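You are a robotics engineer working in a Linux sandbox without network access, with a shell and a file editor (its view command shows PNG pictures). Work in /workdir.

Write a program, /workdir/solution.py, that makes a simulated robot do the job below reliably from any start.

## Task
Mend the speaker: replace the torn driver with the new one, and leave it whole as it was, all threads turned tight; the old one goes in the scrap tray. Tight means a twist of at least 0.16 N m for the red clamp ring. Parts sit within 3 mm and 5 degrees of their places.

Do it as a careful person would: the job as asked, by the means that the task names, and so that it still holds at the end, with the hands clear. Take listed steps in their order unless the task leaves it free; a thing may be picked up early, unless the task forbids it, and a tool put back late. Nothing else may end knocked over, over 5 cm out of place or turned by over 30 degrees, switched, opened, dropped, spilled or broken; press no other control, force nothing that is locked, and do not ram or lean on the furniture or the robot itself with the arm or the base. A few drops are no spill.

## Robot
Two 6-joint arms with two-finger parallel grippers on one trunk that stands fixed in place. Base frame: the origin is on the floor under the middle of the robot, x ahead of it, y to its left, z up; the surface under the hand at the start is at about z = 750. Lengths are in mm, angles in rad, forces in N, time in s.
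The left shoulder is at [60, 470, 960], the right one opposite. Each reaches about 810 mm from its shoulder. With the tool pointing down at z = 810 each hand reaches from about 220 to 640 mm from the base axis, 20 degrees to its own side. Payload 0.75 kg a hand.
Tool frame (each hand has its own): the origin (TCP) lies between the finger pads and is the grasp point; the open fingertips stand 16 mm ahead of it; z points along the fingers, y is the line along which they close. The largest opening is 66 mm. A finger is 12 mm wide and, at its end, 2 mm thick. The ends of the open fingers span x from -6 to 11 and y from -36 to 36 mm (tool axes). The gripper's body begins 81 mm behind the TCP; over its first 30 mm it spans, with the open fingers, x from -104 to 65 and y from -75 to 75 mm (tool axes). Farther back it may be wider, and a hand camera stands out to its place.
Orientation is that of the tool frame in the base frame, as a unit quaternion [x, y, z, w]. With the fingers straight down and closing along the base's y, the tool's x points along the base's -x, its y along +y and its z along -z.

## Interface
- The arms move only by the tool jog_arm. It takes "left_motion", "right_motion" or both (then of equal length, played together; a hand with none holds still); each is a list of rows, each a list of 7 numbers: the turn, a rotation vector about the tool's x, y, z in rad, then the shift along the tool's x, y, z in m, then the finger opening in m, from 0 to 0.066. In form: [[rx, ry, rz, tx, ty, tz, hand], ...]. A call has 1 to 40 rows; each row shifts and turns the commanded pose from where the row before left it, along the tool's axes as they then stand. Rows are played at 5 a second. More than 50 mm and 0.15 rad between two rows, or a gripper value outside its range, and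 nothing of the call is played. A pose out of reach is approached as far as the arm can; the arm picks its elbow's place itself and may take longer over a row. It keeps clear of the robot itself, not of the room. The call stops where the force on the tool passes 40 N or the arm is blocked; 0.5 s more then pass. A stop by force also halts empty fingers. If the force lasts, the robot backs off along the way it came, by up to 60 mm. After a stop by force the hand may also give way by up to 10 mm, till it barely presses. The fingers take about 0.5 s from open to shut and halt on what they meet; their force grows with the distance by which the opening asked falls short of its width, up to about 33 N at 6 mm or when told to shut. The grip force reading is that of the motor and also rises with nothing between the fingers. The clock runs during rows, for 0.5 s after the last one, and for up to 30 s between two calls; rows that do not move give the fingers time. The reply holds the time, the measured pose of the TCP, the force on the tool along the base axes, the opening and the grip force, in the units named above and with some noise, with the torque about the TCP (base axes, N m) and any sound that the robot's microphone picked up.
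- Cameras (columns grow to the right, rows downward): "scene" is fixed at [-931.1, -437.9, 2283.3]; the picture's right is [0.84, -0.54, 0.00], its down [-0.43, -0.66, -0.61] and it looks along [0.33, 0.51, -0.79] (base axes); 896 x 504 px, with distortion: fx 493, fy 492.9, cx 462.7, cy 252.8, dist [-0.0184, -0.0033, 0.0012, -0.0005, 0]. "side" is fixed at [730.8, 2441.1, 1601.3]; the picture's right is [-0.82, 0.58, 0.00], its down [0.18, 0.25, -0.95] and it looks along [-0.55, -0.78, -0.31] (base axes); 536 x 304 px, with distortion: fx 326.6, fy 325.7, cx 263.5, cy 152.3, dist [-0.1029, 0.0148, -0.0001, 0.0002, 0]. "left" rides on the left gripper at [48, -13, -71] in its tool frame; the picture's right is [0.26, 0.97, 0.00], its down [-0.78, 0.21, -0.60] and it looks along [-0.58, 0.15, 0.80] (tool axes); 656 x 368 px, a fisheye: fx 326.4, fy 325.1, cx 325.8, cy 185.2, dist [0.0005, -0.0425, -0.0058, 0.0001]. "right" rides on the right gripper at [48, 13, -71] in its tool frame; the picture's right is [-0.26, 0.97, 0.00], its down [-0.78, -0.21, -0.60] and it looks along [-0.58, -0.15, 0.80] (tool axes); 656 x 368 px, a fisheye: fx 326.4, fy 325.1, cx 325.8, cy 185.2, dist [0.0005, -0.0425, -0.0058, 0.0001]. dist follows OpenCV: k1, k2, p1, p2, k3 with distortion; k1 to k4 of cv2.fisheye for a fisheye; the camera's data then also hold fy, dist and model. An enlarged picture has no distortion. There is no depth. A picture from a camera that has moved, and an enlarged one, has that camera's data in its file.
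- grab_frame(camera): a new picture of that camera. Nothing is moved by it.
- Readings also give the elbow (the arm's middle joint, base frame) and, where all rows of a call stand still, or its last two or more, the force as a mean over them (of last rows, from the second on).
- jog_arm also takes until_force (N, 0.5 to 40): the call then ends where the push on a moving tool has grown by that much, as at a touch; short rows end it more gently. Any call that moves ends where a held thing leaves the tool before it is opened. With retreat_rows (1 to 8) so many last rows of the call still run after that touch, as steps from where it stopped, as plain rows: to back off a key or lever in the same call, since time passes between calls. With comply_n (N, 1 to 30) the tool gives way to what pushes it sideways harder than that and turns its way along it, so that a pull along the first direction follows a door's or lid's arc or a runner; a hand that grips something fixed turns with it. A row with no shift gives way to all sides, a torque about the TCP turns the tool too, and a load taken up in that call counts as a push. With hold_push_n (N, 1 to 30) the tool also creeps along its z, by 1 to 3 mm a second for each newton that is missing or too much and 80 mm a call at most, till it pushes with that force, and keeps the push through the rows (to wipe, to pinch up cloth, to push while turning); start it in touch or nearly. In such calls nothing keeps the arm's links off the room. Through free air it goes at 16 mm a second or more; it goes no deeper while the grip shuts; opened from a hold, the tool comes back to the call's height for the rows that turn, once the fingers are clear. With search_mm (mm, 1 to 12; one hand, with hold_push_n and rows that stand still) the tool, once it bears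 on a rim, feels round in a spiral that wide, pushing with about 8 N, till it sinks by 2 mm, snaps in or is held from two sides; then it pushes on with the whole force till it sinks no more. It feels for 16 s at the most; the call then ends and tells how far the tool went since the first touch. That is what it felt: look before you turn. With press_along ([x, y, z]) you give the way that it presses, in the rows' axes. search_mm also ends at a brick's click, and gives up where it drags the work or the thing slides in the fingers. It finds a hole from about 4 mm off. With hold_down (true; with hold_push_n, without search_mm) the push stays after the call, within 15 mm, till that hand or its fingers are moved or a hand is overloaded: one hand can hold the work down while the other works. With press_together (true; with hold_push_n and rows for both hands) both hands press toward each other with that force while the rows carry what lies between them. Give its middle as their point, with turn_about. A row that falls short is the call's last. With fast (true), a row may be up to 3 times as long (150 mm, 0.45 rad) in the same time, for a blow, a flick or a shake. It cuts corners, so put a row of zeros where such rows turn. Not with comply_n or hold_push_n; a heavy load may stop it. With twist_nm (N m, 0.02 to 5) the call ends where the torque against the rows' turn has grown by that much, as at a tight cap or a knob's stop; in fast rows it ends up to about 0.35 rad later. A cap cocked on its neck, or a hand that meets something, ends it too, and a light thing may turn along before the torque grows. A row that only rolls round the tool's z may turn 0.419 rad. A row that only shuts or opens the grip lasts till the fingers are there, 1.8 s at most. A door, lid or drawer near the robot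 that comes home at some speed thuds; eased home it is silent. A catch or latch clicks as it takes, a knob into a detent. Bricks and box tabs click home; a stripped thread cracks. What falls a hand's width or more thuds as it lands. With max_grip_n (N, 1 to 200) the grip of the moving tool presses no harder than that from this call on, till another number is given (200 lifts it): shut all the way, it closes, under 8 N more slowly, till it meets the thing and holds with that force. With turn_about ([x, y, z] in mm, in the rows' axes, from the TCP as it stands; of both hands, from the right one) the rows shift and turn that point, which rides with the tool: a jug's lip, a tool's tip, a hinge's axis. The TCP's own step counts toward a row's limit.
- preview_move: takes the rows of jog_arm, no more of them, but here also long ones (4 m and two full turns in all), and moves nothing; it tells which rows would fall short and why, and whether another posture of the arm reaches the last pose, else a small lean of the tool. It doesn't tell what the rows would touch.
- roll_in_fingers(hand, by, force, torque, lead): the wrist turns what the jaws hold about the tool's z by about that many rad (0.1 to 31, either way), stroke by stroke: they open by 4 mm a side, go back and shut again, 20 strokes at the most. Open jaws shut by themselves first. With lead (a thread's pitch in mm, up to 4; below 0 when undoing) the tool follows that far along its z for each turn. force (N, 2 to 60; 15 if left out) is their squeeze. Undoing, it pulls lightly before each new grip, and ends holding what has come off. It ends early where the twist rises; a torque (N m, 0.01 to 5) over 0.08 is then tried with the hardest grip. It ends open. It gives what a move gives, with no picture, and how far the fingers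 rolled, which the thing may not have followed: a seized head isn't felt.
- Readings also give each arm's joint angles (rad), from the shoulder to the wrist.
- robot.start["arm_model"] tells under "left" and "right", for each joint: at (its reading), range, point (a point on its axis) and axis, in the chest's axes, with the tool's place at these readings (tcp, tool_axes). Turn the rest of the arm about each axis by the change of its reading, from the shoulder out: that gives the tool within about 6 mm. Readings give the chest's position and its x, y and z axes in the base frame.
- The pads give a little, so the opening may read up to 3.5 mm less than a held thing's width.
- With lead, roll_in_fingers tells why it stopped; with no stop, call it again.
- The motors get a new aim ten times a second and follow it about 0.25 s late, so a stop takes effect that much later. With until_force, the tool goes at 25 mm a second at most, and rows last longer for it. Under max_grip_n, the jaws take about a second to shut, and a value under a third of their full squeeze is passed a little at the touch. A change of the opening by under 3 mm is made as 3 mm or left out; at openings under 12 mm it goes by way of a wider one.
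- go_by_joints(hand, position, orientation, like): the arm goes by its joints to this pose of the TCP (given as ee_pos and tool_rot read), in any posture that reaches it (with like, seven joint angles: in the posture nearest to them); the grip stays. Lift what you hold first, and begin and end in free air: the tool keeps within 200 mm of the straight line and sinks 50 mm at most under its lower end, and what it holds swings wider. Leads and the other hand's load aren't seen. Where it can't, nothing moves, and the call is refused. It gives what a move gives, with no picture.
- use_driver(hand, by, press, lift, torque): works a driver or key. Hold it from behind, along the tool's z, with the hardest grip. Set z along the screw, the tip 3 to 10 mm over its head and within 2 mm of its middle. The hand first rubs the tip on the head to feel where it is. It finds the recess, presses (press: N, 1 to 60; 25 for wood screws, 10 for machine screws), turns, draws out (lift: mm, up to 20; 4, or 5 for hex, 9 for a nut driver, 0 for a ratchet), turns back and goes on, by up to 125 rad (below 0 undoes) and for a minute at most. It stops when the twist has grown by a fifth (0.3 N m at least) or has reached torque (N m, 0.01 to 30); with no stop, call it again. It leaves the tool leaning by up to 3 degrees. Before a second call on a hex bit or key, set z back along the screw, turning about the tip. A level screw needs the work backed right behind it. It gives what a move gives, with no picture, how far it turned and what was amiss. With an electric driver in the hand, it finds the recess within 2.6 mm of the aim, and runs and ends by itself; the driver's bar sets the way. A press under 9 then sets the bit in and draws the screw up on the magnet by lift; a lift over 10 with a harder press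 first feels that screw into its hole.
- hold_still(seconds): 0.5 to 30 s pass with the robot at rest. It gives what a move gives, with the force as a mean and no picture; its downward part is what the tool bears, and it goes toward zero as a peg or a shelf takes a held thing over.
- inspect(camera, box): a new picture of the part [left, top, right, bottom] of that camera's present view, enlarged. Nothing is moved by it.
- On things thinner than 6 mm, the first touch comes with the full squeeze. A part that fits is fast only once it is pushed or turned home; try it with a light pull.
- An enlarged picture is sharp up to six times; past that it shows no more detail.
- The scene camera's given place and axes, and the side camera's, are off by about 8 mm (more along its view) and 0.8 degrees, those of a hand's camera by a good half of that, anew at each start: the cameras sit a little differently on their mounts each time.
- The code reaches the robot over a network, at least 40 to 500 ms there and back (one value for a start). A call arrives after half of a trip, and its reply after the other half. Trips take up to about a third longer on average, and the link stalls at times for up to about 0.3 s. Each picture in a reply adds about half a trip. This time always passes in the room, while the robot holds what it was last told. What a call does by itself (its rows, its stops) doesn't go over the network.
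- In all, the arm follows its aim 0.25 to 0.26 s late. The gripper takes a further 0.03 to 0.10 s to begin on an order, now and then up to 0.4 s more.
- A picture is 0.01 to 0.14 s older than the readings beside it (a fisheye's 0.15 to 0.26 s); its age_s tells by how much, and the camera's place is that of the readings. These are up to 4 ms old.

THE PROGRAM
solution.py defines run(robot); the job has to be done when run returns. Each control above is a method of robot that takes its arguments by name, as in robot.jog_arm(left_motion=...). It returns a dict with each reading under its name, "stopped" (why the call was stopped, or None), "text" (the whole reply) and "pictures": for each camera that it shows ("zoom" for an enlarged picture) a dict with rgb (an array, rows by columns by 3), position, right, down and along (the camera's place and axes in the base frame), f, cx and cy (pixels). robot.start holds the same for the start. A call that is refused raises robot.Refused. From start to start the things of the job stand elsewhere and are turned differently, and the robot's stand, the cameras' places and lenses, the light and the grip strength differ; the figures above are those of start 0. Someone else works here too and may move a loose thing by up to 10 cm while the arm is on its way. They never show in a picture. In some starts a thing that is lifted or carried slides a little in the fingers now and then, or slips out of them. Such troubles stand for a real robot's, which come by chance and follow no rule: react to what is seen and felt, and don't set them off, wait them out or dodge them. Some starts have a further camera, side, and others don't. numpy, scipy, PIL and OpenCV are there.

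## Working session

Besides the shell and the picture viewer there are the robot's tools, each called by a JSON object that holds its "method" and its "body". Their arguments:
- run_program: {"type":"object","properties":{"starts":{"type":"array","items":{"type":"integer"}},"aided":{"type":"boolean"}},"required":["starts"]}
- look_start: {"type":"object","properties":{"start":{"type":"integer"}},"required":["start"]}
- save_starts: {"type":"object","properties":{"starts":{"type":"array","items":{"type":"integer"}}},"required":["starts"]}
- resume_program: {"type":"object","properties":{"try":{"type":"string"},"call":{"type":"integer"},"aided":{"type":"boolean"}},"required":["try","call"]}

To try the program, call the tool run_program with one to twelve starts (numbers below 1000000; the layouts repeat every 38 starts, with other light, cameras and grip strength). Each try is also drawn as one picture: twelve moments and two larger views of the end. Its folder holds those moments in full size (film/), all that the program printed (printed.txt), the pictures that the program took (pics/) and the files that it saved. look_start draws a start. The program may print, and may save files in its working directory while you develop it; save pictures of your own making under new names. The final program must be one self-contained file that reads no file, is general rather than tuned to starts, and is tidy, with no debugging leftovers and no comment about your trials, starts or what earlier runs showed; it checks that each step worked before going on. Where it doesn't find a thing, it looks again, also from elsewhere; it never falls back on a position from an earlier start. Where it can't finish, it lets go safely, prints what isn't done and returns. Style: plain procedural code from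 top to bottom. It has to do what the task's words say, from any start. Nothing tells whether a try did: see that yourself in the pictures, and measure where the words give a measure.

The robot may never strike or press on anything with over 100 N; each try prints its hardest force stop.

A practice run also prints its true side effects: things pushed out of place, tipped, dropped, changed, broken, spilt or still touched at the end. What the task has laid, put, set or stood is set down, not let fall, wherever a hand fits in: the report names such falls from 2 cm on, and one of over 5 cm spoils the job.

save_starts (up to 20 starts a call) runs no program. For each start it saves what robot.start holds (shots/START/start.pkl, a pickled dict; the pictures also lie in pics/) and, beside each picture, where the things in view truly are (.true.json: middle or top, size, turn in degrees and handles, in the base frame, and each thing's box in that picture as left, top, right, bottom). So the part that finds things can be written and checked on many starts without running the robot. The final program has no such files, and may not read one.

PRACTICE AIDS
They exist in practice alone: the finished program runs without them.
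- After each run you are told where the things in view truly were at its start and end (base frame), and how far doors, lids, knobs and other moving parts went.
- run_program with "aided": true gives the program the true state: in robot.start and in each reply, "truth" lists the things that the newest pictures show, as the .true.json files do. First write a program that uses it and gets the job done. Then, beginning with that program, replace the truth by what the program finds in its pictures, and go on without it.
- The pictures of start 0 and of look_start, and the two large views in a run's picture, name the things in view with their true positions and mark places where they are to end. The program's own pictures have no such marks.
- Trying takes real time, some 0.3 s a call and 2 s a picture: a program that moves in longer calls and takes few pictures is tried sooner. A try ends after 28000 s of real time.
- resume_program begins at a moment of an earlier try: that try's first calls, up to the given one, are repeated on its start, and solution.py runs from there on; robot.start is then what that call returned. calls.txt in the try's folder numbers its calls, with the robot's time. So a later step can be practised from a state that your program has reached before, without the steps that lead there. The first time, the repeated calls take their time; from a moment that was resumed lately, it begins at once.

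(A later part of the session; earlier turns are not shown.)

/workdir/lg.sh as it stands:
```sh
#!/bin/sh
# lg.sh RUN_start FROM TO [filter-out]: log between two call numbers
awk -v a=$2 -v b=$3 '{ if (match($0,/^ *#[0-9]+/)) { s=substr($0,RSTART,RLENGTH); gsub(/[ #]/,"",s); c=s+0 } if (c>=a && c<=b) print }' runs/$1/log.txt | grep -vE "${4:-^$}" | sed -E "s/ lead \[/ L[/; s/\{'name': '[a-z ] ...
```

View /tmp/m.png

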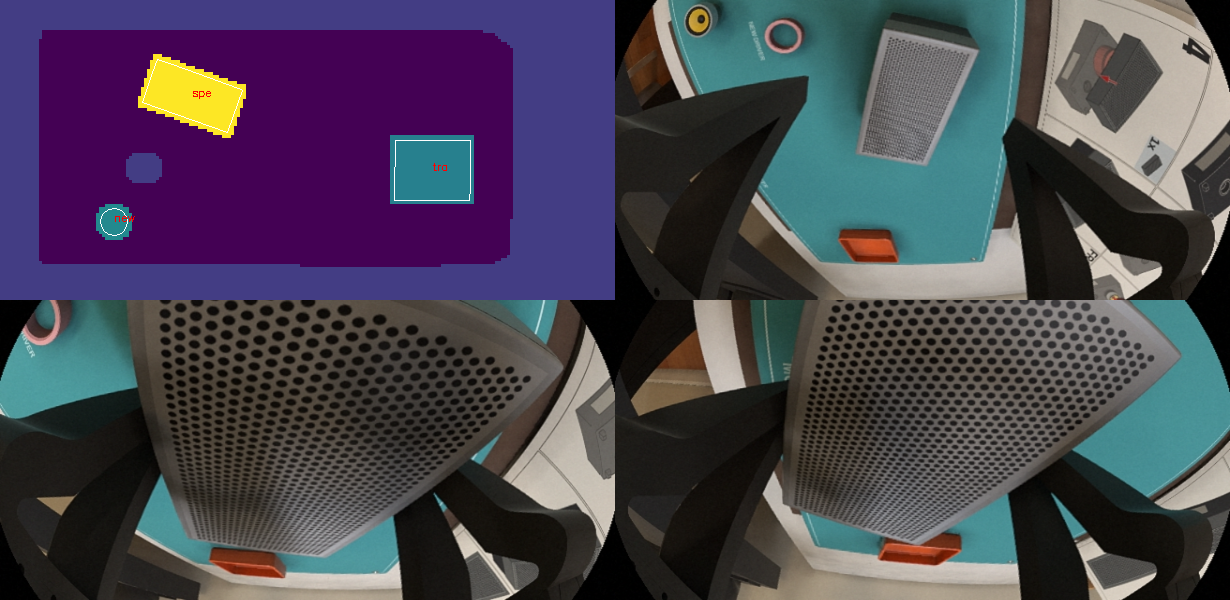

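```bash
cd /workdir && for a in "046_start104 410 424" "046_start111 46 58"; do W=170 ./lg.sh $a "detect|find right|find left|see " | sed -E 's/ L\[[^]]*\]//; s/\(the readings.*//' | grep -vE "stops so far: ., the hardest at 40 N'\]$"; echo; done; grep -h "heard" runs/046_start1{04,11}/log.txt | cut -c1-60; grep -h "reach_for .* speaker" runs/046_start1{04,11}/log.txt
```

```text
#410 moved l [349.8 -80.5 853.7] err [-1.31 -0.11 -0.25] [-0.23 -0.05 -0.25] F [0.9, -4.1, 4.6] T [0.32, 0.13, -0.06] w 66.0 0.1
#412 moved l [349.1 -75.3 829.1] err [-2.37 5.71 -8.86] [ 1.53 0.65 -0.09] F [-4.3, 6.3, 2.9] T [0.17, 0.23, -0.07] w 66.0 0.0
#414 settled l [352.4 -81.6 834.8] err [ 0.84 -0.67 -3.15] [-0.26 -0.33 0.05] F [5.6, -8.7, 0.9] T [0.32, 0.09, -0.08] w 66.0 0.0
#415 moved l [349.5 -78.4 787.1] err [-2. 2.59 -6.76] [ 0.6 0.49 -0.2 ] F [-10.6, 15.8, 2.7] T [-0.1, -0.2, 0.0] w 66.0 0.1
#416 settled l [351.8 -81.3 794. ] err [ 0.28 -0.36 0.11] [-0.3 -0.05 -0.06] F [8.6, -14.2, -4.6] T [0.23, 0.29, -0.04] w 66.0 0.0
 #417 jog_arm None ['heard: pop']
#417 grip 0 l [352.1 -81.1 794.4] F [10.8, -17.3, 0.0] T [0.18, 0.22, -0.03] w 59.8 33.2
#417 t880 >>> press_on left
#418 bear 10 l [352.3 -79.9 794.2] F [1.1, -3.1, 17.8] T [-0.23, 0.5, -0.08] w 59.8 32.5
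#419 bear 16 l [352.4 -79.6 793.7] F [6.4, -14.6, 23.3] T [-0.19, 0.4, 0.09] w 59.8 32.9
 #420 jog_arm stopped in row 4 (left hand): the force on the tool passed its limit at 40 N 
#420 bear 22 l [351.6 -79.5 793.3] F [4.6, -7.2, 0.6] T [0.37, -0.02, 0.0] w 59.8 32.7
#420 <<< press_on = False
PRINT Once more: the grip has loosened the grille
#420 t886 > clear_hands
#422 grip 66 l [350.9 -79.6 793.5] F [3.3, -6.1, -0.6] T [0.11, 0.0, 0.03] w 66.0 0.1
#423 moved l [351. -78.4 863.9] err [ 0.05 1.25 -1.11] [0.31 0.1 0.18] F [-0.8, 1.0, -5.5] T [-0.27, -0.13, 0.03] w 66.0 0.2
#423 t891 >> anchor left

#47 moved l [396.5 -49.3 839. ] err [ 0.02 -0.1 1.56] [-0.2 0.09 0.06] F [2.3, -4.2, 4.1] T [0.19, 0.21, -0.02] w 65.9 0.0
#47 settled l [396.5 -49.3 839. ] err [ 0.02 -0.1 1.56] [-0.2 0.09 0.06] F [2.3, -4.2, 4.1] T [0.19, 0.21, -0.02] w 65.9 0.0
#48 moved l [396.7 -50.1 793.5] err [ 0.18 -0.89 0.1 ] [-0.2 0.12 -0.23] F [2.3, -3.7, 3.4] T [0.27, 0.19, -0.02] w 65.9 0.1
#49 settled l [396.1 -49.1 793.8] err [-0.42 0.14 0.34] [0.1 0.4 0.06] F [-3.9, 6.1, 1.0] T [-0.08, -0.13, -0.02] w 65.9 0.0
 #50 jog_arm None ['heard: pop']
#50 grip 0 l [396.1 -49.2 793.8] F [1.2, -4.5, 2.6] T [0.28, -0.03, 0.0] w 59.8 30.3
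#50 t121 >>>> press_on left
#51 bear 10 l [396.1 -49.2 793.4] F [5.5, -9.5, 17.1] T [0.17, 0.0, -0.08] w 59.8 29.7
#52 bear 16 l [395.7 -48.9 793.3] F [-1.5, 2.0, 17.6] T [-0.76, -0.15, -0.13] w 59.8 30.1
#53 bear 22 l [395.5 -48.4 793.2] F [2.9, -5.6, 24.4] T [-0.61, -0.24, -0.04] w 59.8 29.7
 #54 jog_arm stopped in row 3 (left hand): the force on the tool passed its limit at 40 N 
#54 bear 28 l [395.2 -48. 793.8] F [-7.6, 10.9, -0.3] T [-0.29, -0.32, 0.03] w 59.8 29.9
#54 <<<< press_on = False
PRINT Once more: the grip has loosened the grille
#54 t127 > clear_hands
#56 grip 66 l [395.8 -48.9 793.6] F [6.7, -9.0, -0.3] T [0.26, 0.17, 0.03] w 65.9 0.1
#57 moved l [394.9 -47.2 854. ] err [ -0.93 1.72 -10.98] [0.78 0.42 0.07] F [-1.5, 0.9, -6.5] T [-0.23, -0.15, 0.04] w 65.9 0.1
#58 moved l [394.2 -46.1 858.1] err [-0.66 1.11 -6.92] [0.53 0.32 0.05] F [-2.9, 4.6, -4.5] T [-0.28, -0.11, -0.02] w 65.9 0.0
#58 t133 >> anchor left

   #105 jog_arm None ['heard: pop']
   #398 jog_arm None ['heard: snap']
   #417 jog_arm None ['heard: pop']
   #422 jog_arm None ['heard: snap', 'stops so far: 1, the h
   #50 jog_arm None ['heard: pop']
   #56 jog_arm None ['heard: snap', 'stops so far: 1, the ha
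   #137 jog_arm None ['heard: pop', 'stops so far: 1, the ha
   #453 jog_arm None ['heard: snap', 'stops so far: 1, the h
#41 t109 >>>> reach_for right speaker (3.14,0.30,0)
#404 t850 >>> reach_for left speaker (0,0.30,0)
#428 t906 >>> reach_for left speaker (0,0.30,0)
#40 t92 >>>> reach_for left speaker (0,0.30,0)
#60 t141 >>>> reach_for left speaker (0,0.30,0)
#459 t888 >>> reach_for right speaker (3.14,0.30,0)
```

```bash
cd /workdir && ls && wc -l src/*.py && cat src/f_job.py
```

```text
base.py
build.sh
cam.py
crop.py
d1.py
d2.py
dev.py
dtest.py
e1.py
e2.py
e3.py
ed.py
falldbg.py
fallset.py
falltest.py
fallview.py
fit1.py
fit2.py
fit3.py
fit4.py
fit5.py
fit6.py
hist.py
kin.py
last.sh
leads.py
lg.sh
lint.py
maps.py
mc.py
mont.py
off.py
old
overdbg.py
overfit.py
overtest.py
pics
plan_test.py
rc.py
rel.py
runs
shots
solution.py
src
st.py
start0
t1.py
t2.py
t3.py
t4.py
t5.py
tmp
view.py
vis.py
x1.py
x2.py
x3.py
x4.py
x5.py
x6.py
x7.py
x_common.py
y1.py
y10.py
y11.py
y2.py
y3.py
y4.py
y5.py
y6.py
y7.py
y8.py
y9.py
  217 src/a_geom.py
  261 src/b_move.py
  238 src/c_vis.py
  529 src/d_find.py
  294 src/e_plan.py
  629 src/f_job.py
 2168 total


# ---------------------------------------------------------------- taking and laying

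def find(hand, name, heading=None):
    """Look at a thing where it should stand. If it stands elsewhere, the step has to be planned anew."""
    before = PLACE[name]
    if not look_at(hand, name, heading):
        locate(name)
    if has_moved(name, before):
        raise Mishap("the %s has moved" % name)


def confirm(hand, name, picture=None, sure=0.0):
    """Measure a thing anew from where the hand is; a match below sure only tells that it is still there."""
    before = PLACE[name]
    shown = see(hand, name, picture)
    astray = name in ("speaker", "grille") and distance(before, PLACE[name]) < 30   # the rows of holes mislead a fit
    if shown < sure and (astray or not has_moved(name, before)):
        note(name, before)
    if not shown or has_moved(name, before):
        raise Mishap("the %s is not where it was" % name)


def shut(hand, name):
    if abs(grip(hand, 0) - WIDTH[name]) > 2.5:
        raise Mishap("the fingers missed the %s" % name)
    ARM[hand]["grips"] = name


def come_round(hand, goal, above):
    """Line the open fingers up this far above a grasp and lower them to it."""
    move(hand, raised(goal, above), step=8)
    settle(hand, raised(goal, above), 1.2, 4)
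    move(hand, goal, step=4, free=False)
    if where(hand)[2, 3] > goal[2, 3] + 6:
        raise Mishap("the fingers came down on something")
    settle(hand, goal, 0.9, 2)


def reach_for(hand, name, way):
    """Bring the open fingers to the sides of a thing."""
    def goal():
        return grasp_pose(name, PLACE[name], *way)

    ARM[hand]["opening"] = OPENING[name]
    find(hand, name, yaw_of(PLACE[name]) + way[0])
    travel(hand, raised(goal(), DEPTH[name] + 25))
    confirm(hand, name, None, 0.7 if name in ROUND else 0.85)
    come_round(hand, goal(), DEPTH[name] + 9)


def note_grasp(hand, name):
    riders = {rider: inv(PLACE[name]) @ PLACE[rider] for rider in riders_of(name)}
    for rider in riders:
        del PLACE[rider]
    grasp = inv(where(hand)) @ PLACE[name]
    grasp[1, 3] = 0
    ARM[hand].update(holds=name, grasp=grasp, riders=riders, source=PLACE.pop(name), patience=2)
    ROBOT["fallen"].discard(name)
    if not lies(held(hand)):
        see_held(hand)


def note_release(hand, T):
    arm = ARM[hand]
    PLACE[arm["holds"]], arm["holds"] = T, None
    PLACE.update({rider: T @ seat for rider, seat in arm["riders"].items()})


def holding_at(hand, T):
    """The tool's pose that has the held thing at this pose."""
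    return T @ inv(ARM[hand]["grasp"])


def carry(hand, target):
    """Bring the held thing over a pose, low, but clear of all that stands on the way."""
    arm, start, heights = ARM[hand], held(hand), relief()
    points = np.vstack([corners(arm["holds"]) * [size, size, 1] for size in (0.4, 0.8, 1.15)]
                       + [put(inv(arm["grasp"]), hand_points(arm["width"]))])
    length = max(distance(start, target), 60 * abs(wrap(yaw_of(target) - yaw_of(start))))
    way = [level(between(start, target, s)) for s in np.linspace(0, 1, int(length / 10) + 2)]
    margin = 18 if arm["holds"] in ("speaker", "housing") else 10   # the arm sags under these
    clear = MAT + margin + np.array([(height_under(heights, put(T, points)) - points[:, 2]).max() for T in way])
    steps = np.abs(np.arange(len(way))[:, None] - np.arange(len(way)))
    tops = (clear - 7 * np.maximum(0, steps - 2)).max(1)
    if start[2, 3] < tops[0] - 3:
        move(hand, raised(where(hand), tops[0] - start[2, 3]), step=5, free=False)
    move(hand, *[holding_at(hand, raised(T, top - T[2, 3])) for T, top in zip(way[1:], tops[1:])], step=15)


def let_go(hand):
    name, T = ARM[hand]["holds"], held(hand)
    note_release(hand, T if tilt_of(T) > 1.2 else level(T))
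    relax(hand)
    grip(hand, OPENING[name])
    move(hand, raised(where(hand), DEPTH[name] + 12), step=4)


def set_down(hand, spot):
    """Stand the held thing on the mat or in the tray. Where it does not come down, two more spots are tried."""
    name = ARM[hand]["holds"]
    carry(hand, spot)
    see_held(hand)
    move(hand, holding_at(hand, raised(spot, 8)), step=5)
    move(hand, holding_at(hand, raised(spot, -7)), step=2.5, free=False)
    if held(hand)[2, 3] > spot[2, 3] + 5 and ARM[hand]["patience"]:
        ARM[hand]["patience"] -= 1
        ROBOT["bare"] &= ~footprint(name, spot, 1)
        raise Mishap("something lies where the %s was to stand" % name)
    let_go(hand)


def target_of(hand):
    """The seat of the held part; a round one keeps a turn that suits the arm."""
    name = ARM[hand]["holds"]
    seat, T = seat_of(name), held(hand)
    if name not in ROUND:
        return seat
    yaw = yaw_of(T) + wrap(bearing(hand, seat) - bearing(hand, T))
    targets = [upright(*seat[:3, 3], yaw + extra) for extra in SWIVELS]
    return max(targets, key=lambda target: handy(hand, holding_at(hand, target)))


def fit_in(hand, entry, rest):
    """Lower the held part into its seat. It meets that at the height entry above it and comes to lie at rest."""
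    name = ARM[hand]["holds"]
    for x, y in ((0, 0), (0, 0), (1.3, 0), (-1.3, 0), (0, 1.2), (0, -1.2)):
        carry(hand, target_of(hand))
        picture = photo(hand)
        see_held(hand, picture)
        if name in ROUND:
            confirm(hand, "housing", picture, 0.85)
        target = target_of(hand) @ shift(x, y, 0)
        thread_through(hand, holding_at(hand, raised(target, entry)), entry - rest + 6)
        if held(hand)[2, 3] < target[2, 3] + (entry + rest) / 2:
            return
    raise Mishap("the %s does not go in" % name)


def stand_up(name):
    """Take a round part that lies askew or hemmed in and stand it on the open mat; or else make room for that."""
    ROBOT["fallen"].add(name)
    look_for(name)
    heights = relief(name)
    way = way_to_stand(name, OPENING[name], 5, heights)
    neighbour = not way and room_for(name)
    if neighbour:
        return bring(*neighbour)
    way = way or way_to_stand(name, WIDTH[name] + 9, 2.5, cv2.erode(heights, np.ones((3, 3))))
    if not way:
        raise Mishap("no hand can take the %s as it lies" % name)
    hand, opening, figures, end = way
    ROBOT["tried"].append(askew_grasp(name, *figures)[0])
    ARM[hand]["opening"] = opening
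    park(OTHER[hand])
    travel(hand, lookout(askew_grasp(name, *figures)[0]))
    confirm(hand, name, None, 0.7)
    come_round(hand, askew_grasp(name, *figures)[0], 32)
    shut(hand, "magnet" if name != "ring" and overturned(PLACE[name]) else name)
    note_grasp(hand, name)
    travel(hand, raised(end, 12))
    move(hand, raised(end, -5), step=2.5, free=False)
    let_go(hand)
    take_stock(name)


def plan(name, target, leans):
    way = next_leg(name, target, leans)
    if not way:
        for other in [other for other, T in PLACE.items() if other == name or on_mat(other, T)]:
            look_for(other)
        raise Mishap("no hand can bring the %s to its place" % name)
    return way


def press_on(hand):
    """Press the grille down until it snaps on. Tells whether it did."""
    for force in (10, 16, 22, 28):
        if bear_down(hand, force)["stopped"] or latched():
            break
    return latched()


def close_grille():
    """Press the grille back on with the fingertips if it has been heard coming loose."""
    if not latched():
        (hand, way, _), _ = plan("speaker", PLACE["speaker"], LEANS)
        ARM[hand]["opening"] = 40
        find(hand, "speaker")
        touch = grasp_pose("speaker", level(PLACE["speaker"]), *way, depth=2)
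        travel(hand, raised(touch, 15))
        move(hand, touch, step=3, free=False)
        snapped = press_on(hand)
        relax(hand)
        find(hand, "speaker")
        if not snapped and PLACE["speaker"][2, 3] > MAT + HEIGHT["speaker"] + 1.5:
            raise Mishap("the grille stays loose")
        ROBOT["heard"] = ""


def fetch(name, leans, target=None):
    """Take a thing with a hand that reaches the target, or its seat, handing it on by way of the mat if need be."""
    for _ in range(6):
        if name in ROUND and (lies(PLACE[name]) or not can_take(name)):
            stand_up(name)
            continue
        if name == "speaker":
            close_grille()
        (hand, way, stop), last = plan(name, seat_of(name) if target is None else target, leans)
        if last and target is None:
            find(hand, SEAT[name][0], yaw_of(stop) + way[0])
            if name == "grille":
                travel(hand, raised(grasp_pose(name, seat_of(name), *way), 25))
                confirm(hand, "housing", None, 0.85)
        reach_for(hand, name, way)
        shut(hand, name)
        if name == "speaker" and not latched():
            if not press_on(hand):
                raise Mishap("the grip has loosened the grille")
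            relax(hand)
        note_grasp(hand, name)
        if last:
            return hand
        set_down(hand, stop)
    raise Mishap("the %s cannot be brought within reach" % name)


def is_seated(name, within):
    return name in PLACE and (np.abs(gap_between(seat_of(name), PLACE[name])[:3]) < within).all()


def looks_seated(hand, name, within):
    """See whether a part lies in its seat."""
    host = SEAT[name][0]
    for turn in (0, 0.6):
        if not look_at(hand, host, bearing(hand, PLACE[host]) + turn):
            locate(host)
        if see(hand, name) and is_seated(name, within):
            return True
    locate(name)
    return False


def tray_filled():
    """See whether something covers part of the tray's floor."""
    hand = nearest_first(PLACE["tray"])[0]
    if not look_at(hand, "tray"):
        return False
    picture, floor = photo(hand), np.mgrid[-38:39:3, -28:29:3, -8:-7].reshape(3, -1).T
    return (~reddish(colours_at(picture, inv(eye(picture)) @ PLACE["tray"], floor), 1.3)).sum() > 0.045 * len(floor)


def take_stock(name):
    """See where a thing that slipped out has landed, and whether the housing has stayed put."""
    if name == "old driver" and tray_filled():
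        return note(name, seat_of(name))
    ROBOT["fallen"].add(name)
    look_for(name)
    if name == "grille" and is_seated(name, (10, 10, 14)):
        note_closed()
    elif "housing" in PLACE and name not in ("housing", "grille"):
        place = PLACE.pop(name)
        look_for("housing")
        PLACE[name] = place
    if name in PLACE and on_mat(name, PLACE[name]) and not lies(PLACE[name]):
        ROBOT["fallen"].discard(name)


def note_closed():
    PLACE["speaker"] = PLACE.pop("grille")
    for name in ("housing", "ring", "old driver", "new driver"):
        if name in PLACE and distance(PLACE[name], PLACE["speaker"]) < 35:
            del PLACE[name]


def withdraw(hand):
    """Take the grille up off the housing, then over the ring and away from the other hand."""
    for _ in range(3):
        lift = MAT + HEIGHT["speaker"] + 31 - held(hand)[2, 3]
        if lift > 3:
            move(hand, raised(where(hand), lift), step=4, free=False)
    start = raised(where(hand), max(0, MAT + HEIGHT["speaker"] + 46 - held(hand)[2, 3]))
    away = start[:3, 2] * [-1, -1, 0] / np.linalg.norm(start[:2, 2])
    move(hand, shift(*10 * away) @ start, shift(*70 * away) @ start, step=6)


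def clear_hands():
    """Put down what the hands hold, open them and take them out of the way. Looks for what has slipped out."""
    lost = []
    for hand in sorted(HANDS, key=lambda hand: -where(hand)[2, 3]):
        arm = ARM[hand]
        name = arm["holds"]
        if name and not arm["grips"]:
            lost.append(name)
            note_release(hand, upright(*held(hand)[:2, 3], MAT + HEIGHT[name], yaw_of(held(hand))))
        if arm["holds"] == "grille" and ARM[OTHER[hand]]["grips"]:
            withdraw(hand)
        if not arm["holds"] and not arm["parked"]:
            arm.update(grips=None, anchored=False)
            relax(hand)
            if arm["width"] > 25:
                grip(hand, min(66, arm["width"] + 18))
            move(hand, aloft(where(hand)), step=8, free=False)
            arm["opening"] = 66
            park(hand)
    for hand in HANDS:
        if ARM[hand]["holds"]:
            see_held(hand)
            set_down(hand, spot_aside(hand))
            park(hand)
    for name in lost:
        take_stock(name)


# ---------------------------------------------------------------- the ring's thread

STROKE = 2.7   # the wrist rolls this far either way
FREE = 4.8     # the ring rests this far above its seat where its thread begins
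PITCH = 1.5


def regrip_ring(hand, angle, way):
    """Open the fingers round the ring on the boss, roll to this angle and grip it anew, ready to turn it that way."""
    arm = ARM[hand]
    relax(hand)
    if arm["opening"] == 0:
        grip(hand, 55)
    leads = []
    for goal in (angle - 0.1 * way, angle):
        roll(hand, goal, 0.35)
        leads.append(arm["order"][5] - arm["q"][5])
    arm["play"][5] = sorted(leads)
    confirm(hand, "ring")
    T = where(hand)
    settle(hand, grasp_pose("ring", PLACE["ring"], np.arctan2(-T[0, 1], T[1, 1]) - yaw_of(PLACE["ring"]), 0), 1.0)
    shut(hand, "ring")


def twist(hand):
    """The torque that the wrist's roll bears, beyond its friction."""
    arm = ARM[hand]
    lead = arm["order"][5] - arm["q"][5]
    return abs(lead - np.clip(lead, *arm["play"][5])) * STIFFNESS[5]


def housing_turn(hand):
    """By how much the housing has turned on the mat since it was last seen."""
    before = PLACE["housing"]
    see(hand, "housing")
    return wrap(yaw_of(PLACE["housing"]) - yaw_of(before))


def lifts_off(hand):
    """Try whether the gripped ring comes away without the housing."""
    start, housing, ring = where(hand), PLACE["housing"], PLACE["ring"]
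    move(hand, raised(start, 10), step=2, free=False)
    picture = photo(hand)
    PLACE["ring"] = raised(ring, where(hand)[2, 3] - start[2, 3])
    see(hand, "ring", picture)
    top = PLACE.pop("ring")
    see(hand, "housing", picture)
    PLACE["ring"] = top
    if top[2, 3] > seat_of("ring")[2, 3] + FREE + 3.5:
        return True
    move(hand, start, step=2, free=False)
    note("housing", housing)
    PLACE["ring"] = ring
    return False


def loosen(hand):
    """Break the gripped ring loose. Pressing down keeps the housing from turning along."""
    for force in (12, 17, 23):
        bear_down(hand, force)
        roll(hand, rolled(hand) + 0.7, 0.07)
        if abs(housing_turn(hand)) < 0.1 and twist(hand) < 0.15:
            return
    raise Mishap("the ring does not come loose")


def unscrew(hand):
    """Undo the ring and lift it off."""
    enough = 2 * np.pi * FREE / PITCH
    regrip_ring(hand, 0 if ROBOT["undone"] > enough else -STROKE, 1)
    for stroke in range(8):
        if ROBOT["undone"] > enough and lifts_off(hand):
            ROBOT["threaded"] = False
            note_grasp(hand, "ring")
            move(hand, raised(where(hand), 18), step=4, free=False)
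            roll(hand, 0, 0.3)
            return
        if stroke:
            regrip_ring(hand, -STROKE, 1)
        start = rolled(hand)
        if stroke == 0:
            loosen(hand)
        bear_down(hand, 3)
        roll(hand, STROKE, 0.3)
        ROBOT["undone"] += rolled(hand) - start
    raise Mishap("the ring does not come off")


def tighten(hand):
    """Under a firm press, wind the wrist on in small steps. Tells whether the ring took the full twist."""
    regrip_ring(hand, min(STROKE, rolled(hand) + 1.5), -1)
    bear_down(hand, 15)
    twists = [0.0]
    for count in range(1, 37):
        roll(hand, ARM[hand]["order"][5] * roll_sense(hand) - (0.02 if twists[-1] > 0.3 else 0.04), 0.025)
        twists.append(twist(hand))
        if min(twists[-2:]) > 0.34 or count > 16 and np.mean(twists[-14:]) > 0.22:
            return True
        if count > 12 and np.mean(twists[-12:]) < 0.05:
            break
    return False


def screw_on(hand):
    """Run the gripped ring down its thread. Tells whether it got tight."""
    ROBOT["threaded"] = True
    quick = 2 * np.pi * (min(FREE, PLACE["ring"][2, 3] - seat_of("ring")[2, 3]) / PITCH - 0.9)
    for stroke in range(10):
        if stroke:
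            regrip_ring(hand, STROKE, -1)
        bear_down(hand, 6)
        start = rolled(hand)
        stopped = quick > 0 and roll(hand, max(-STROKE, start - quick), 0.25, twist_nm=0.15)["stopped"]
        quick -= start - rolled(hand)
        if not stopped and rolled(hand) > 0.1 - STROKE:
            quick = 0
            stopped = roll(hand, -STROKE, 0.08, twist_nm=0.08)["stopped"]
        if stopped and tighten(hand):
            return True
    return False


# ---------------------------------------------------------------- the steps
# Each step does what is left of it, so that it can be begun anew after a mishap.

def bring(name, target):
    hand = fetch(name, LEANS, target)
    set_down(hand, target)
    find(hand, name)


def housing_hand():
    """The hand that works on the housing, which is first brought within its reach if need be."""
    if not worker_for(PLACE["housing"]):
        bring("housing", work_spot("housing"))
    hand = worker_for(PLACE["housing"])
    if not hand:
        raise Mishap("the housing is out of reach")
    return hand


def pull_grille():
    """Hold the housing down with one hand and pull the grille off with the other. Gives that hand."""
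    puller = puller_for(PLACE["speaker"], relief("speaker"), 20)
    if not puller:
        bring("speaker", work_spot("speaker"))
        close_grille()
        calibrate()
        puller = puller_for(PLACE["speaker"], relief("speaker"), 20) or puller_for(PLACE["speaker"], relief("speaker"))
    if not puller:
        raise Mishap("the speaker is not within reach of both hands")
    holder = OTHER[puller]
    find(holder, "speaker")
    for hand, above in ((holder, 48), (puller, 20)):
        ARM[hand]["opening"] = 66
        travel(hand, raised(pull_poses(PLACE["speaker"], puller)[hand] @ shift(0, 0, -70), 25))
        before = PLACE["speaker"]
        if hand == holder:
            confirm(hand, "speaker", None, 0.68)
        elif see(hand, "speaker", None, 5) < 0.68 or distance(before, PLACE["speaker"]) > 5:
            PLACE["speaker"] = before
        come_round(hand, pull_poses(PLACE["speaker"], puller)[hand], above)
        shut(hand, "speaker")
    grasp = inv(where(puller)) @ PLACE["speaker"]
    start = {hand: where(hand) for hand in HANDS}
    for lift in [*range(4, 37, 4), 12, 30, 38, 44, 12, 40, 50]:
        move(puller, raised(start[puller], lift), step=2, free=False)
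        rise = {hand: where(hand)[2, 3] - start[hand][2, 3] for hand in HANDS}
        if rise[puller] - rise[holder] > 7:
            break
    else:
        raise Mishap("the grille does not come off")
    PLACE["housing"] = raised(PLACE.pop("speaker"), -HEIGHT["grille"])
    PLACE["old driver"], PLACE["ring"] = seat_of("new driver"), seat_of("ring")
    ARM[puller].update(holds="grille", grips="grille", grasp=grasp, riders={}, source=seat_of("grille"), patience=2)
    withdraw(puller)
    relax(holder)
    grip(holder, 66)
    move(holder, raised(where(holder), 45), step=5)
    park(holder)
    see_held(puller)
    return puller


def put_aside(name):
    """Take a part that has come to lie on the housing off it."""
    if not on_mat(name, PLACE[name]):
        hand = fetch(name, LEANS, PLACE[name])
        set_down(hand, spot_aside(hand))


def remove_grille():
    if "speaker" in PLACE:
        hand = pull_grille()
        set_down(hand, spot_aside(hand))
    put_aside("grille")


def ring_on_boss():
    return ROBOT["threaded"] or is_seated("ring", (3, 3, FREE + 3))


def reach_for_ring():
    """Bring a hand's open fingers round the ring on the boss. Gives that hand."""
    hand = housing_hand()
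    find(hand, "housing")
    seat = seat_of("ring")
    PLACE["ring"] = raised(seat, np.clip(PLACE["ring"][2, 3] - seat[2, 3], 0, FREE))
    reach_for(hand, "ring", (turns(hand, "ring", PLACE["ring"])[0], 0))
    return hand


def remove_ring():
    if ring_on_boss():
        hand = reach_for_ring()
        unscrew(hand)
        set_down(hand, spot_aside(hand))
    put_aside("ring")


def scrap_old_driver():
    if not is_seated("old driver", (36, 26, 12)):
        hand = fetch("old driver", LEANS)
        carry(hand, target_of(hand))
        confirm(hand, "tray")
        set_down(hand, target_of(hand))
        if not looks_seated(hand, "old driver", (36, 26, 12)):
            raise Mishap("the torn driver does not lie in the tray")


def insert_new_driver():
    if not is_seated("new driver", (2, 2, 2.5)):
        housing_hand()
        hand = fetch("new driver", LEANS[:1])
        fit_in(hand, 15, 0)
        let_go(hand)
        if not looks_seated(hand, "new driver", (2, 2, 2.5)):
            raise Mishap("the new driver does not sit in the housing")


def refit_ring():
    if ring_on_boss():
        hand = reach_for_ring()
        shut(hand, "ring")
    else:
        housing_hand()
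        hand = fetch("ring", LEANS[:1])
        fit_in(hand, 15.5, FREE)
        note_release(hand, level(held(hand)))
    tight = screw_on(hand)
    relax(hand)
    grip(hand, 55)
    move(hand, raised(where(hand), 25), step=4)
    if not (looks_seated(hand, "ring", (2, 2, 1.5)) and tight):
        ROBOT["undone"] = 2 * np.pi * (PLACE["ring"][2, 3] - seat_of("ring")[2, 3]) / PITCH
        remove_ring()
        insert_new_driver()
        raise Mishap("the ring did not run down tight")


def refit_grille():
    housing_hand()
    hand = fetch("grille", LEANS[:1])
    ROBOT["heard"] = "pop"
    for _ in range(3):
        fit_in(hand, 8, 2)
        if press_on(hand):
            let_go(hand)
            return note_closed()
    raise Mishap("the grille does not snap on")


def return_speaker():
    """Stand the speaker where it stood at first, and see that its grille is still fast."""
    home = ROBOT["home"]
    look_for("speaker")
    if distance(PLACE["speaker"], home) > 25 or abs(wrap(yaw_of(PLACE["speaker"]) - yaw_of(home))) > 0.25:
        bring("speaker", home)
    close_grille()


def attempt(step):
    for tries in range(10):
        try:
            if tries:
                clear_hands()
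            return step()
        except Mishap as mishap:
            print("Once more:", mishap)
    raise RuntimeError("ten attempts have failed")


def run(robot):
    set_up(robot)
    steps = {"look over the mat": survey,
             "take the grille off": remove_grille,
             "take the clamp ring off": remove_ring,
             "put the torn driver in the scrap tray": scrap_old_driver,
             "put the new driver in": insert_new_driver,
             "screw the clamp ring tight": refit_ring,
             "press the grille on": refit_grille,
             "put the speaker back": return_speaker,
             "clear the hands": clear_hands}
    for k, step in enumerate(steps.values()):
        try:
            attempt(step)
        except (RuntimeError, robot.Refused) as reason:
            print("Stopped: %s. Not done: %s." % (reason, ", ".join(list(steps)[k:])))
            try:
                attempt(clear_hands)
            except (RuntimeError, robot.Refused) as reason:
                print("The hands are not clear: %s." % reason)
            return
    print("The speaker is mended.")
```

```bash
cd /workdir && cat src/a_geom.py src/b_move.py
```

```text
"""Mend the speaker: grille off, clamp ring off, driver swapped, ring tight, grille on.

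Lengths are in mm, angles in rad; poses are 4 x 4 matrices in the base frame.
"""
from itertools import product

import cv2
import numpy as np
from scipy.spatial import ConvexHull
from scipy.spatial.transform import Rotation

HANDS = ("left", "right")
SIDE = {"left": 1, "right": -1}
OTHER = {"left": "right", "right": "left"}
UP = np.array([0.0, 0.0, 1.0])
MAT = 757.0      # height of the work mat
TRAVEL = 865.0   # from this height on an empty hand passes over everything on the mat

ROBOT = {}       # the robot and its newest readings
ARM = {}         # per hand: kinematics, calibration, last command, what it holds
PLACE = {}       # per standing thing: the pose of the middle of its top face


class Mishap(Exception):
    """A step did not work out; it is tried anew after another look."""


# ---------------------------------------------------------------- geometry

def rot(v):
    return cv2.Rodrigues(np.asarray(v, float))[0]


def rotvec(R):
    return Rotation.from_matrix(R[:3, :3]).as_rotvec()


def frame(R=np.eye(3), t=(0, 0, 0)):
    T = np.eye(4)
    T[:3, :3], T[:3, 3] = R, t
    return T


def shift(x, y, z):
    return frame(t=(x, y, z))


def upright(x, y, z, yaw=0.0):
    return frame(rot([0, 0, yaw]), (x, y, z))


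def inv(T):
    return frame(T[:3, :3].T, -T[:3, :3].T @ T[:3, 3])


def put(T, points):
    return np.asarray(points, float) @ T[:3, :3].T + T[:3, 3]


def nudge(x):
    return frame(rot(x[3:6]), x[:3])


def gap_between(A, B):
    """The shift and turn that lead from pose A to pose B, in A's axes."""
    D = inv(A) @ B
    return np.r_[D[:3, 3], rotvec(D)]


def yaw_of(T):
    return np.arctan2(T[1, 0], T[0, 0])


def tilt_of(T):
    return np.arccos(np.clip(T[2, 2], -1, 1))


def lies(T):
    """Whether a thing lies on its side or leans."""
    return tilt_of(T) > 0.17


def overturned(T):
    return tilt_of(T) > 2.3


def on_side(position, heading, tilt):
    return upright(*position, heading) @ frame(rot([0, tilt, 0]))


def axis_heading(T):
    return np.arctan2(T[1, 2], T[0, 2])


def wrap(angle):
    return (angle + np.pi) % (2 * np.pi) - np.pi


def tool(position, heading, lean=0.0):
    """Fingers down, the camera looking toward heading; lean tips the fingers that way too."""
    return frame(rot([0, 0, heading]) @ np.diag([-1.0, 1, -1]) @ rot([0, -lean, 0]), position)


def raised(T, by):
    return shift(0, 0, by) @ T


def aloft(T):
    return raised(T, max(0.0, TRAVEL - T[2, 3]))


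def level(T):
    return upright(*T[:3, 3], yaw_of(T))


def distance(A, B):
    return np.linalg.norm(A[:2, 3] - B[:2, 3])


def between(A, B, s):
    R = A[:3, :3] @ rot(s * rotvec(A[:3, :3].T @ B[:3, :3]))
    return frame(R, (1 - s) * A[:3, 3] + s * B[:3, 3])


# ---------------------------------------------------------------- kinematics

JOINTS = [0, 1, 3, 4, 5, 6]
SPAN, REACH = 606.0, 588.0   # from shoulder to wrist: with the arm straight, and at most in work
MOUNT = {"left": frame(rot([-0.544, -0.4183, 1.2641]), (48, -12.8, -70.7)),
         "right": frame(rot([-0.4484, -0.5822, 1.759]), (48, 12.8, -70.7))}


def square_up(R):
    U, _, Vt = np.linalg.svd(np.asarray(R, float))
    return U @ Vt


def forward(hand, q):
    """The tool's pose and its Jacobian at these joint angles."""
    arm = ARM[hand]
    R, t = np.eye(3), np.zeros(3)
    points, axes = np.zeros((6, 3)), np.zeros((6, 3))
    for j in range(6):
        points[j], axes[j] = R @ arm["point"][j] + t, R @ arm["axis"][j]
        R = R @ rot(arm["axis"][j] * (q[j] - arm["at"][j]))
        t = points[j] - R @ arm["point"][j]
    T = frame(R, t) @ arm["tool"]
    return T, np.vstack([np.cross(axes, T[:3, 3] - points).T, axes.T])


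def true_tool(hand, q, fault=None):
    """Where the tool really is at these motor angles, given the joints' offsets and sag."""
    fault = ARM[hand]["fault"] if fault is None else fault
    return forward(hand, q + fault[:6] + fault[6:12] * forward(hand, q)[1][2] / 500)


def true_camera(hand, q, fault=None):
    fault = ARM[hand]["fault"] if fault is None else fault
    return true_tool(hand, q, fault)[0] @ ARM[hand]["mount"] @ nudge(fault[12:])


def solve(hand, goal, q):
    """The motor angles near q that bring the tool nearest to goal, and by how much they miss it."""
    scale, damping, least = np.array([1, 1, 1, 200, 200, 200]), 4.0, np.inf
    low, high = ARM[hand]["range"].T
    for _ in range(40):
        T, J = true_tool(hand, np.array(q))
        miss = scale * np.r_[goal[:3, 3] - T[:3, 3], rotvec(goal[:3, :3] @ T[:3, :3].T)]
        if np.linalg.norm(miss) < least:
            J = J * scale[:, None]
            best, least, normal, pull = np.array(q), np.linalg.norm(miss), J.T @ J, J.T @ miss
            damping = max(4, damping / 3)
        else:
            damping *= 10
        if least < 0.01:
            break
        step = np.linalg.solve(normal + damping * np.eye(6), pull)
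        q = np.clip(best + step * min(1, 0.4 / (np.abs(step).max() + 1e-9)), low + 0.03, high - 0.03)
    return best, least


def stretch(hand, goal):
    """How far the wrist is from the shoulder."""
    return np.linalg.norm(put(goal, [0, 0, -200]) - ARM[hand]["point"][1])


def nearest_first(T):
    """The hands, the one on this pose's side first."""
    return HANDS if T[1, 3] > 0 else HANDS[::-1]


def bearing(hand, T):
    """The direction from the shoulder to a pose."""
    x, y = T[:2, 3] - ARM[hand]["point"][0, :2]
    return np.arctan2(y, x)


def easy(hand, goal):
    """Whether a pose lies well within reach, with the wrist bent and not wound up."""
    length = stretch(hand, goal)
    if not 240 < length < REACH:
        return False
    wrist = goal @ shift(0, 0, -200)
    slope = np.arcsin((wrist[2, 3] - ARM[hand]["point"][1, 2]) / length) - np.arccos(length / SPAN)
    _, across, along = goal[:3, :3].T @ rot([0, 0, bearing(hand, wrist)]) @ rot([0, -slope, 0])
    hinge = np.cross([1, 0, 0], along)
    hinge /= np.linalg.norm(hinge) + 1e-9
    return 0.33 < np.arccos(along[0]) < 2.0 and hinge[1] > 0 and hinge @ across > -0.9


def posture(hand, goal):
    """The elbow-up, unflipped posture for a pose, or None if there is none."""
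    radial = bearing(hand, goal @ shift(0, 0, -200))
    turn = wrap(np.arctan2(-goal[0, 1], goal[1, 1]) - radial)
    seed = [radial * ARM[hand]["axis"][0][2], 0.55, 1.2, 0, 1.3, SIDE[hand] * np.clip(turn, -2.9, 2.9)]
    q, miss = solve(hand, goal, seed)
    return q if miss < 0.1 and q[4] > 0.15 and abs(q[3]) < 2 else None


# ---------------------------------------------------------------- moving
# The joints are soft and stick. Each is commanded a little ahead of where it is to go.

PLAY = np.array([[-2, 3], [-46, -3], [-14, 3], [-4, 4], [-8, 3], [-4, 4]]) / 1000  # backward, forward
STIFFNESS = np.array([90, 200, 200, 12, 40, 11.0])                                # N m per rad
FINE = [0, 1, 4, 5]                                                               # waist, shoulder, wrist, roll


def read(reply):
    """Note a reply's readings."""
    ROBOT["reply"] = reply
    ROBOT["heard"] += str(reply.get("heard", ""))
    for hand, arm in ARM.items():
        q = np.array(reply[hand + "_joint angles"])[JOINTS]
        T, J = forward(hand, q)
        miss = np.array(reply[hand + "_ee_pos"]) - T[:3, 3]
        arm["q"] = q + J[:3].T @ np.linalg.solve(J[:3] @ J[:3].T + 150.0 ** 2 * np.eye(3), miss)
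        arm["width"] = reply[hand + "_finger_gap"]
    return reply


def latched():
    """Whether the grille was last heard snapping on rather than popping off."""
    return ROBOT["heard"].rfind("snap") >= ROBOT["heard"].rfind("pop")


def set_up(robot):
    start = robot.start
    for store in (ROBOT, ARM, PLACE):
        store.clear()
    ROBOT.update(robot=robot, lens={hand: start["pictures"][hand] for hand in HANDS}, sightings=[],
                 heard="", threaded=True, undone=0.0, fallen=set(), tried=[], bare=np.ones(CELLS.shape[:2], bool))
    chest = np.array([0, 0, start["chest position"][2]])
    for hand in HANDS:
        model = start["arm_model"][hand]
        axis = np.array(model["axis"])[JOINTS]
        ARM[hand] = {"at": np.array(model["at"])[JOINTS], "range": np.array(model["range"])[JOINTS],
                     "point": np.array(model["point"])[JOINTS] + chest,
                     "axis": axis / np.linalg.norm(axis, axis=1)[:, None],
                     "tool": frame(square_up(model["tool_axes"]).T, model["tcp"] + chest),
                     "fault": np.zeros(18), "mount": MOUNT[hand], "play": PLAY.copy(),
                     "opening": 66.0, "grips": None, "holds": None, "grasp": None,
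                     "parked": False, "anchored": False}
    read(start)
    for arm in ARM.values():
        arm["order"] = arm["q"] + PLAY.mean(1)


def where(hand):
    return true_tool(hand, ARM[hand]["q"])[0]


def play(hand, orders, **options):
    """Play a list of commanded joint angles."""
    arm, todo = ARM[hand], [ARM[hand]["order"]]
    arm["parked"] = False
    for order in orders:
        step = gap_between(forward(hand, todo[-1])[0], forward(hand, order)[0])
        turn = 0.4 if (order[:5] == todo[-1][:5]).all() else 0.14
        count = int(max(np.linalg.norm(step[:3]) / 45, np.linalg.norm(step[3:]) / turn)) + 1
        todo += list(np.linspace(todo[-1], order, count + 1)[1:])
    for first in range(0, len(todo) - 1, 40):
        poses = [forward(hand, order)[0] for order in todo[first:first + 41]]
        steps = [gap_between(a, b) for a, b in zip(poses, poses[1:])]
        rows = [[*step[3:].tolist(), *(step[:3] / 1000).tolist(), arm["opening"] / 1000] for step in steps]
        reply = read(ROBOT["robot"].jog_arm(**{hand + "_motion": rows}, **options))
        arm["order"] = todo[first + len(rows)]
        if reply["stopped"]:   # each arm's command is then its pose at the stop, with its sag made up for
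            for each in ARM.values():
                each.update(order=each["q"] + each["play"].mean(1), anchored=False)
            arm["order"][5] -= forward(hand, arm["q"])[1][3:, 5] @ reply[hand + "_torque"] / STIFFNESS[5]
        if arm["grips"] and arm["width"] < WIDTH[arm["grips"]] - 5:
            name, arm["grips"] = arm["grips"], None
            raise Mishap("the %s slipped out of the fingers" % name)
        if reply["stopped"]:
            break
    return reply


def follow(hand, path, free=True):
    """Make the joints follow a path in spite of their friction; in free air, learn that friction."""
    arm = ARM[hand]
    if min(q[4] for q in path) < 0.12:
        raise Mishap("the %s wrist would have to straighten" % hand)
    low, high = arm["play"].T
    orders, way, rest = [], np.zeros(6), path[0]
    for q in path[1:]:
        moving = np.abs(q - rest) > 0.0005
        way, rest = np.where(moving, np.sign(q - rest), way), np.where(moving, q, rest)
        lead = (low + high) / 2 + way * (high - low) / 2
        orders += [rest + lead] if orders else [path[0] + lead, rest + lead]
    if play(hand, orders + orders[-1:])["stopped"]:
        raise Mishap("the %s hand ran into something" % hand)
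    for j in np.flatnonzero(way) if free else ():
        end = int(way[j] > 0)
        change = 0.5 * np.clip(rest[j] - arm["q"][j], -0.015, 0.015)
        arm["play"][j, end] += change
        if arm["play"][j, 1] - arm["play"][j, 0] < 0.5 * np.ptp(PLAY[j]):
            arm["play"][j, 1 - end] += change
    arm["play"] = np.clip(arm["play"], PLAY - 0.03, PLAY + 0.03)


def move(hand, *goals, step=20.0, free=True):
    """Go along straight lines through these poses."""
    path, T = [ARM[hand]["q"]], where(hand)
    for goal in goals:
        gap = gap_between(T, goal)
        count = int(max(np.linalg.norm(gap[:3]) / step, np.linalg.norm(gap[3:]) / 0.09)) + 1
        for k in range(1, count + 1):
            path.append(solve(hand, between(T, goal, k / count), path[-1])[0])
        T = goal
    follow(hand, path, free)


def steer(hand, q, goal, joints):
    """The angles at which the tool has goal's position and turn about its z, if only these joints move."""
    q = q.copy()
    for _ in range(3):
        T, J = true_tool(hand, q)
        miss = np.r_[goal[:3, 3] - T[:3, 3], 100 * gap_between(T, goal)[5]]
        J = np.vstack([J[:3], 100 * T[:3, 2] @ J[3:]])[:, joints]
        q[joints] += np.linalg.solve(J.T @ J + 20 ** 2 * np.eye(len(joints)), J.T @ miss)
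    return q


def short_way(hand, q, goal, step=2.5):
    """A straight path that leaves out the elbow, whose jerks are too coarse for fine work."""
    start = true_tool(hand, q)[0]
    count = int(np.linalg.norm(goal[:3, 3] - start[:3, 3]) / step) + 1
    return list(np.linspace(q, steer(hand, q, goal, FINE), count + 1))


def creep(hand, goal, free=False):
    follow(hand, short_way(hand, ARM[hand]["q"], goal), free)


def settle(hand, goal, within, height=2.5):
    """Correct a hand in free air until it is this close to the goal sideways, and in height."""
    for rounds in range(6):
        T = where(hand)
        above, turn = T[2, 3] - goal[2, 3], np.abs(gap_between(T, goal)[3:])
        if above > 8 and rounds:
            raise Mishap("the hand came down on something")
        if turn[:2].max() > 0.03:
            move(hand, goal, step=5)
        elif distance(T, goal) > within or abs(above) > height or turn[2] > 0.01:
            creep(hand, raised(goal, above) if abs(above) < height else goal, free=True)
        else:
            break


def shoulder_to(hand, q, z):
    """The angles at which the tool is at this height, if only the shoulder moves."""
    q = q.copy()
    for _ in range(3):
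        T, J = true_tool(hand, q)
        q[1] += (z - T[2, 3]) / J[2, 1]
    return q


def thread_through(hand, gate, depth):
    """Pass exactly through a pose, by the shoulder alone once the other joints are set, and go on straight down."""
    arm, z = ARM[hand], gate[2, 3]
    q = solve(hand, gate, arm["q"])[0]
    move(hand, true_tool(hand, shoulder_to(hand, q, z + 7))[0], step=5)
    for _ in range(8):
        miss = gap_between(true_tool(hand, shoulder_to(hand, arm["q"], z))[0], gate)
        if np.hypot(*miss[:2]) < 0.5 and abs(miss[5]) < 0.006:
            break
        q = steer(hand, arm["q"], gate, FINE)
        q[1] = arm["q"][1] if where(hand)[2, 3] > z + 3.5 else shoulder_to(hand, q, z + 7)[1]
        follow(hand, [arm["q"], q])
    arc = list(np.linspace(arm["q"], shoulder_to(hand, arm["q"], z - 3), 6))
    follow(hand, arc[:-1] + short_way(hand, arc[-1], raised(gate, -depth)), free=False)


def anchor(hand):
    """Rows are steps from the robot's commanded pose; after the start or a stop, set that to a known one."""
    arm = ARM[hand]
    order = arm["q"] + PLAY.mean(1)
    T = forward(hand, order)[0]
    try:
        read(ROBOT["robot"].go_by_joints(hand=hand, position=T[:3, 3].tolist(),
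                                         orientation=Rotation.from_matrix(T[:3, :3]).as_quat().tolist(),
                                         like=list(ROBOT["reply"][hand + "_joint angles"])))
    except ROBOT["robot"].Refused:
        return
    arm.update(order=order, play=PLAY.copy(), anchored=True)


def swing(hand, goal):
    """Go to a pose joint by joint, through free air."""
    start, end = ARM[hand]["q"], posture(hand, goal)
    if end is None:
        raise Mishap("a pose is out of the %s hand's reach" % hand)
    count = 2
    while True:
        path = list(np.linspace(start, end, count))
        poses = [forward(hand, q)[0] for q in path]
        steps = np.array([gap_between(a, b) for a, b in zip(poses, poses[1:])])
        excess = np.linalg.norm(steps.reshape(-1, 2, 3) / [[25], [0.12]], axis=2).max()
        if excess <= 1:
            return follow(hand, path)
        count = int(count * excess) + 1


def travel(hand, goal):
    """Take an empty hand up, over and down to a pose."""
    if where(hand)[2, 3] < TRAVEL - 10:
        move(hand, aloft(where(hand)), step=12)
    if not ARM[hand]["anchored"]:
        anchor(hand)
    swing(hand, aloft(goal))
    if goal[2, 3] < TRAVEL:
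        move(hand, goal, step=12)


def park(hand):
    if not ARM[hand]["parked"]:
        travel(hand, tool((340, SIDE[hand] * 330, 960), -SIDE[hand] * 0.4))
        ARM[hand]["parked"] = True


def relax(hand):
    """Command the middle of each joint's play: the hand stays put and bears on nothing."""
    arm = ARM[hand]
    order = arm["q"] + arm["play"].mean(1)
    return play(hand, [(arm["order"] + order) / 2, order])


def bear_down(hand, force):
    """Press straight down on what the hand touches."""
    arm = ARM[hand]
    J = forward(hand, arm["q"])[1]
    way = np.sign(np.linalg.solve(J, [0, 0, -1, 0, 0, 0])) * [0, 1, 0, 0, 0, 0]
    order = arm["q"] + arm["play"].mean(1) + way * np.ptp(arm["play"], axis=1) / 2 - force * J[2] / 1000 / STIFFNESS
    return play(hand, list(np.linspace(arm["order"], order, 5)[1:]) + [order])


def grip(hand, opening):
    ARM[hand].update(opening=float(opening), grips=None)
    play(hand, [ARM[hand]["order"]])
    return ARM[hand]["width"]


def roll(hand, angle, step, **options):
    """Roll the wrist alone to this angle; above 0 lies anticlockwise, seen from above."""
    arm = ARM[hand]
    order = np.r_[arm["order"][:5], angle * roll_sense(hand)]
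    count = int(abs(order[5] - arm["order"][5]) / step) + 1
    return play(hand, list(np.linspace(arm["order"], order, count + 1)[1:]) + [order], **options)


def roll_sense(hand):
    return np.sign(forward(hand, ARM[hand]["q"])[1][5, 5])


def rolled(hand):
    return ARM[hand]["q"][5] * roll_sense(hand)
```

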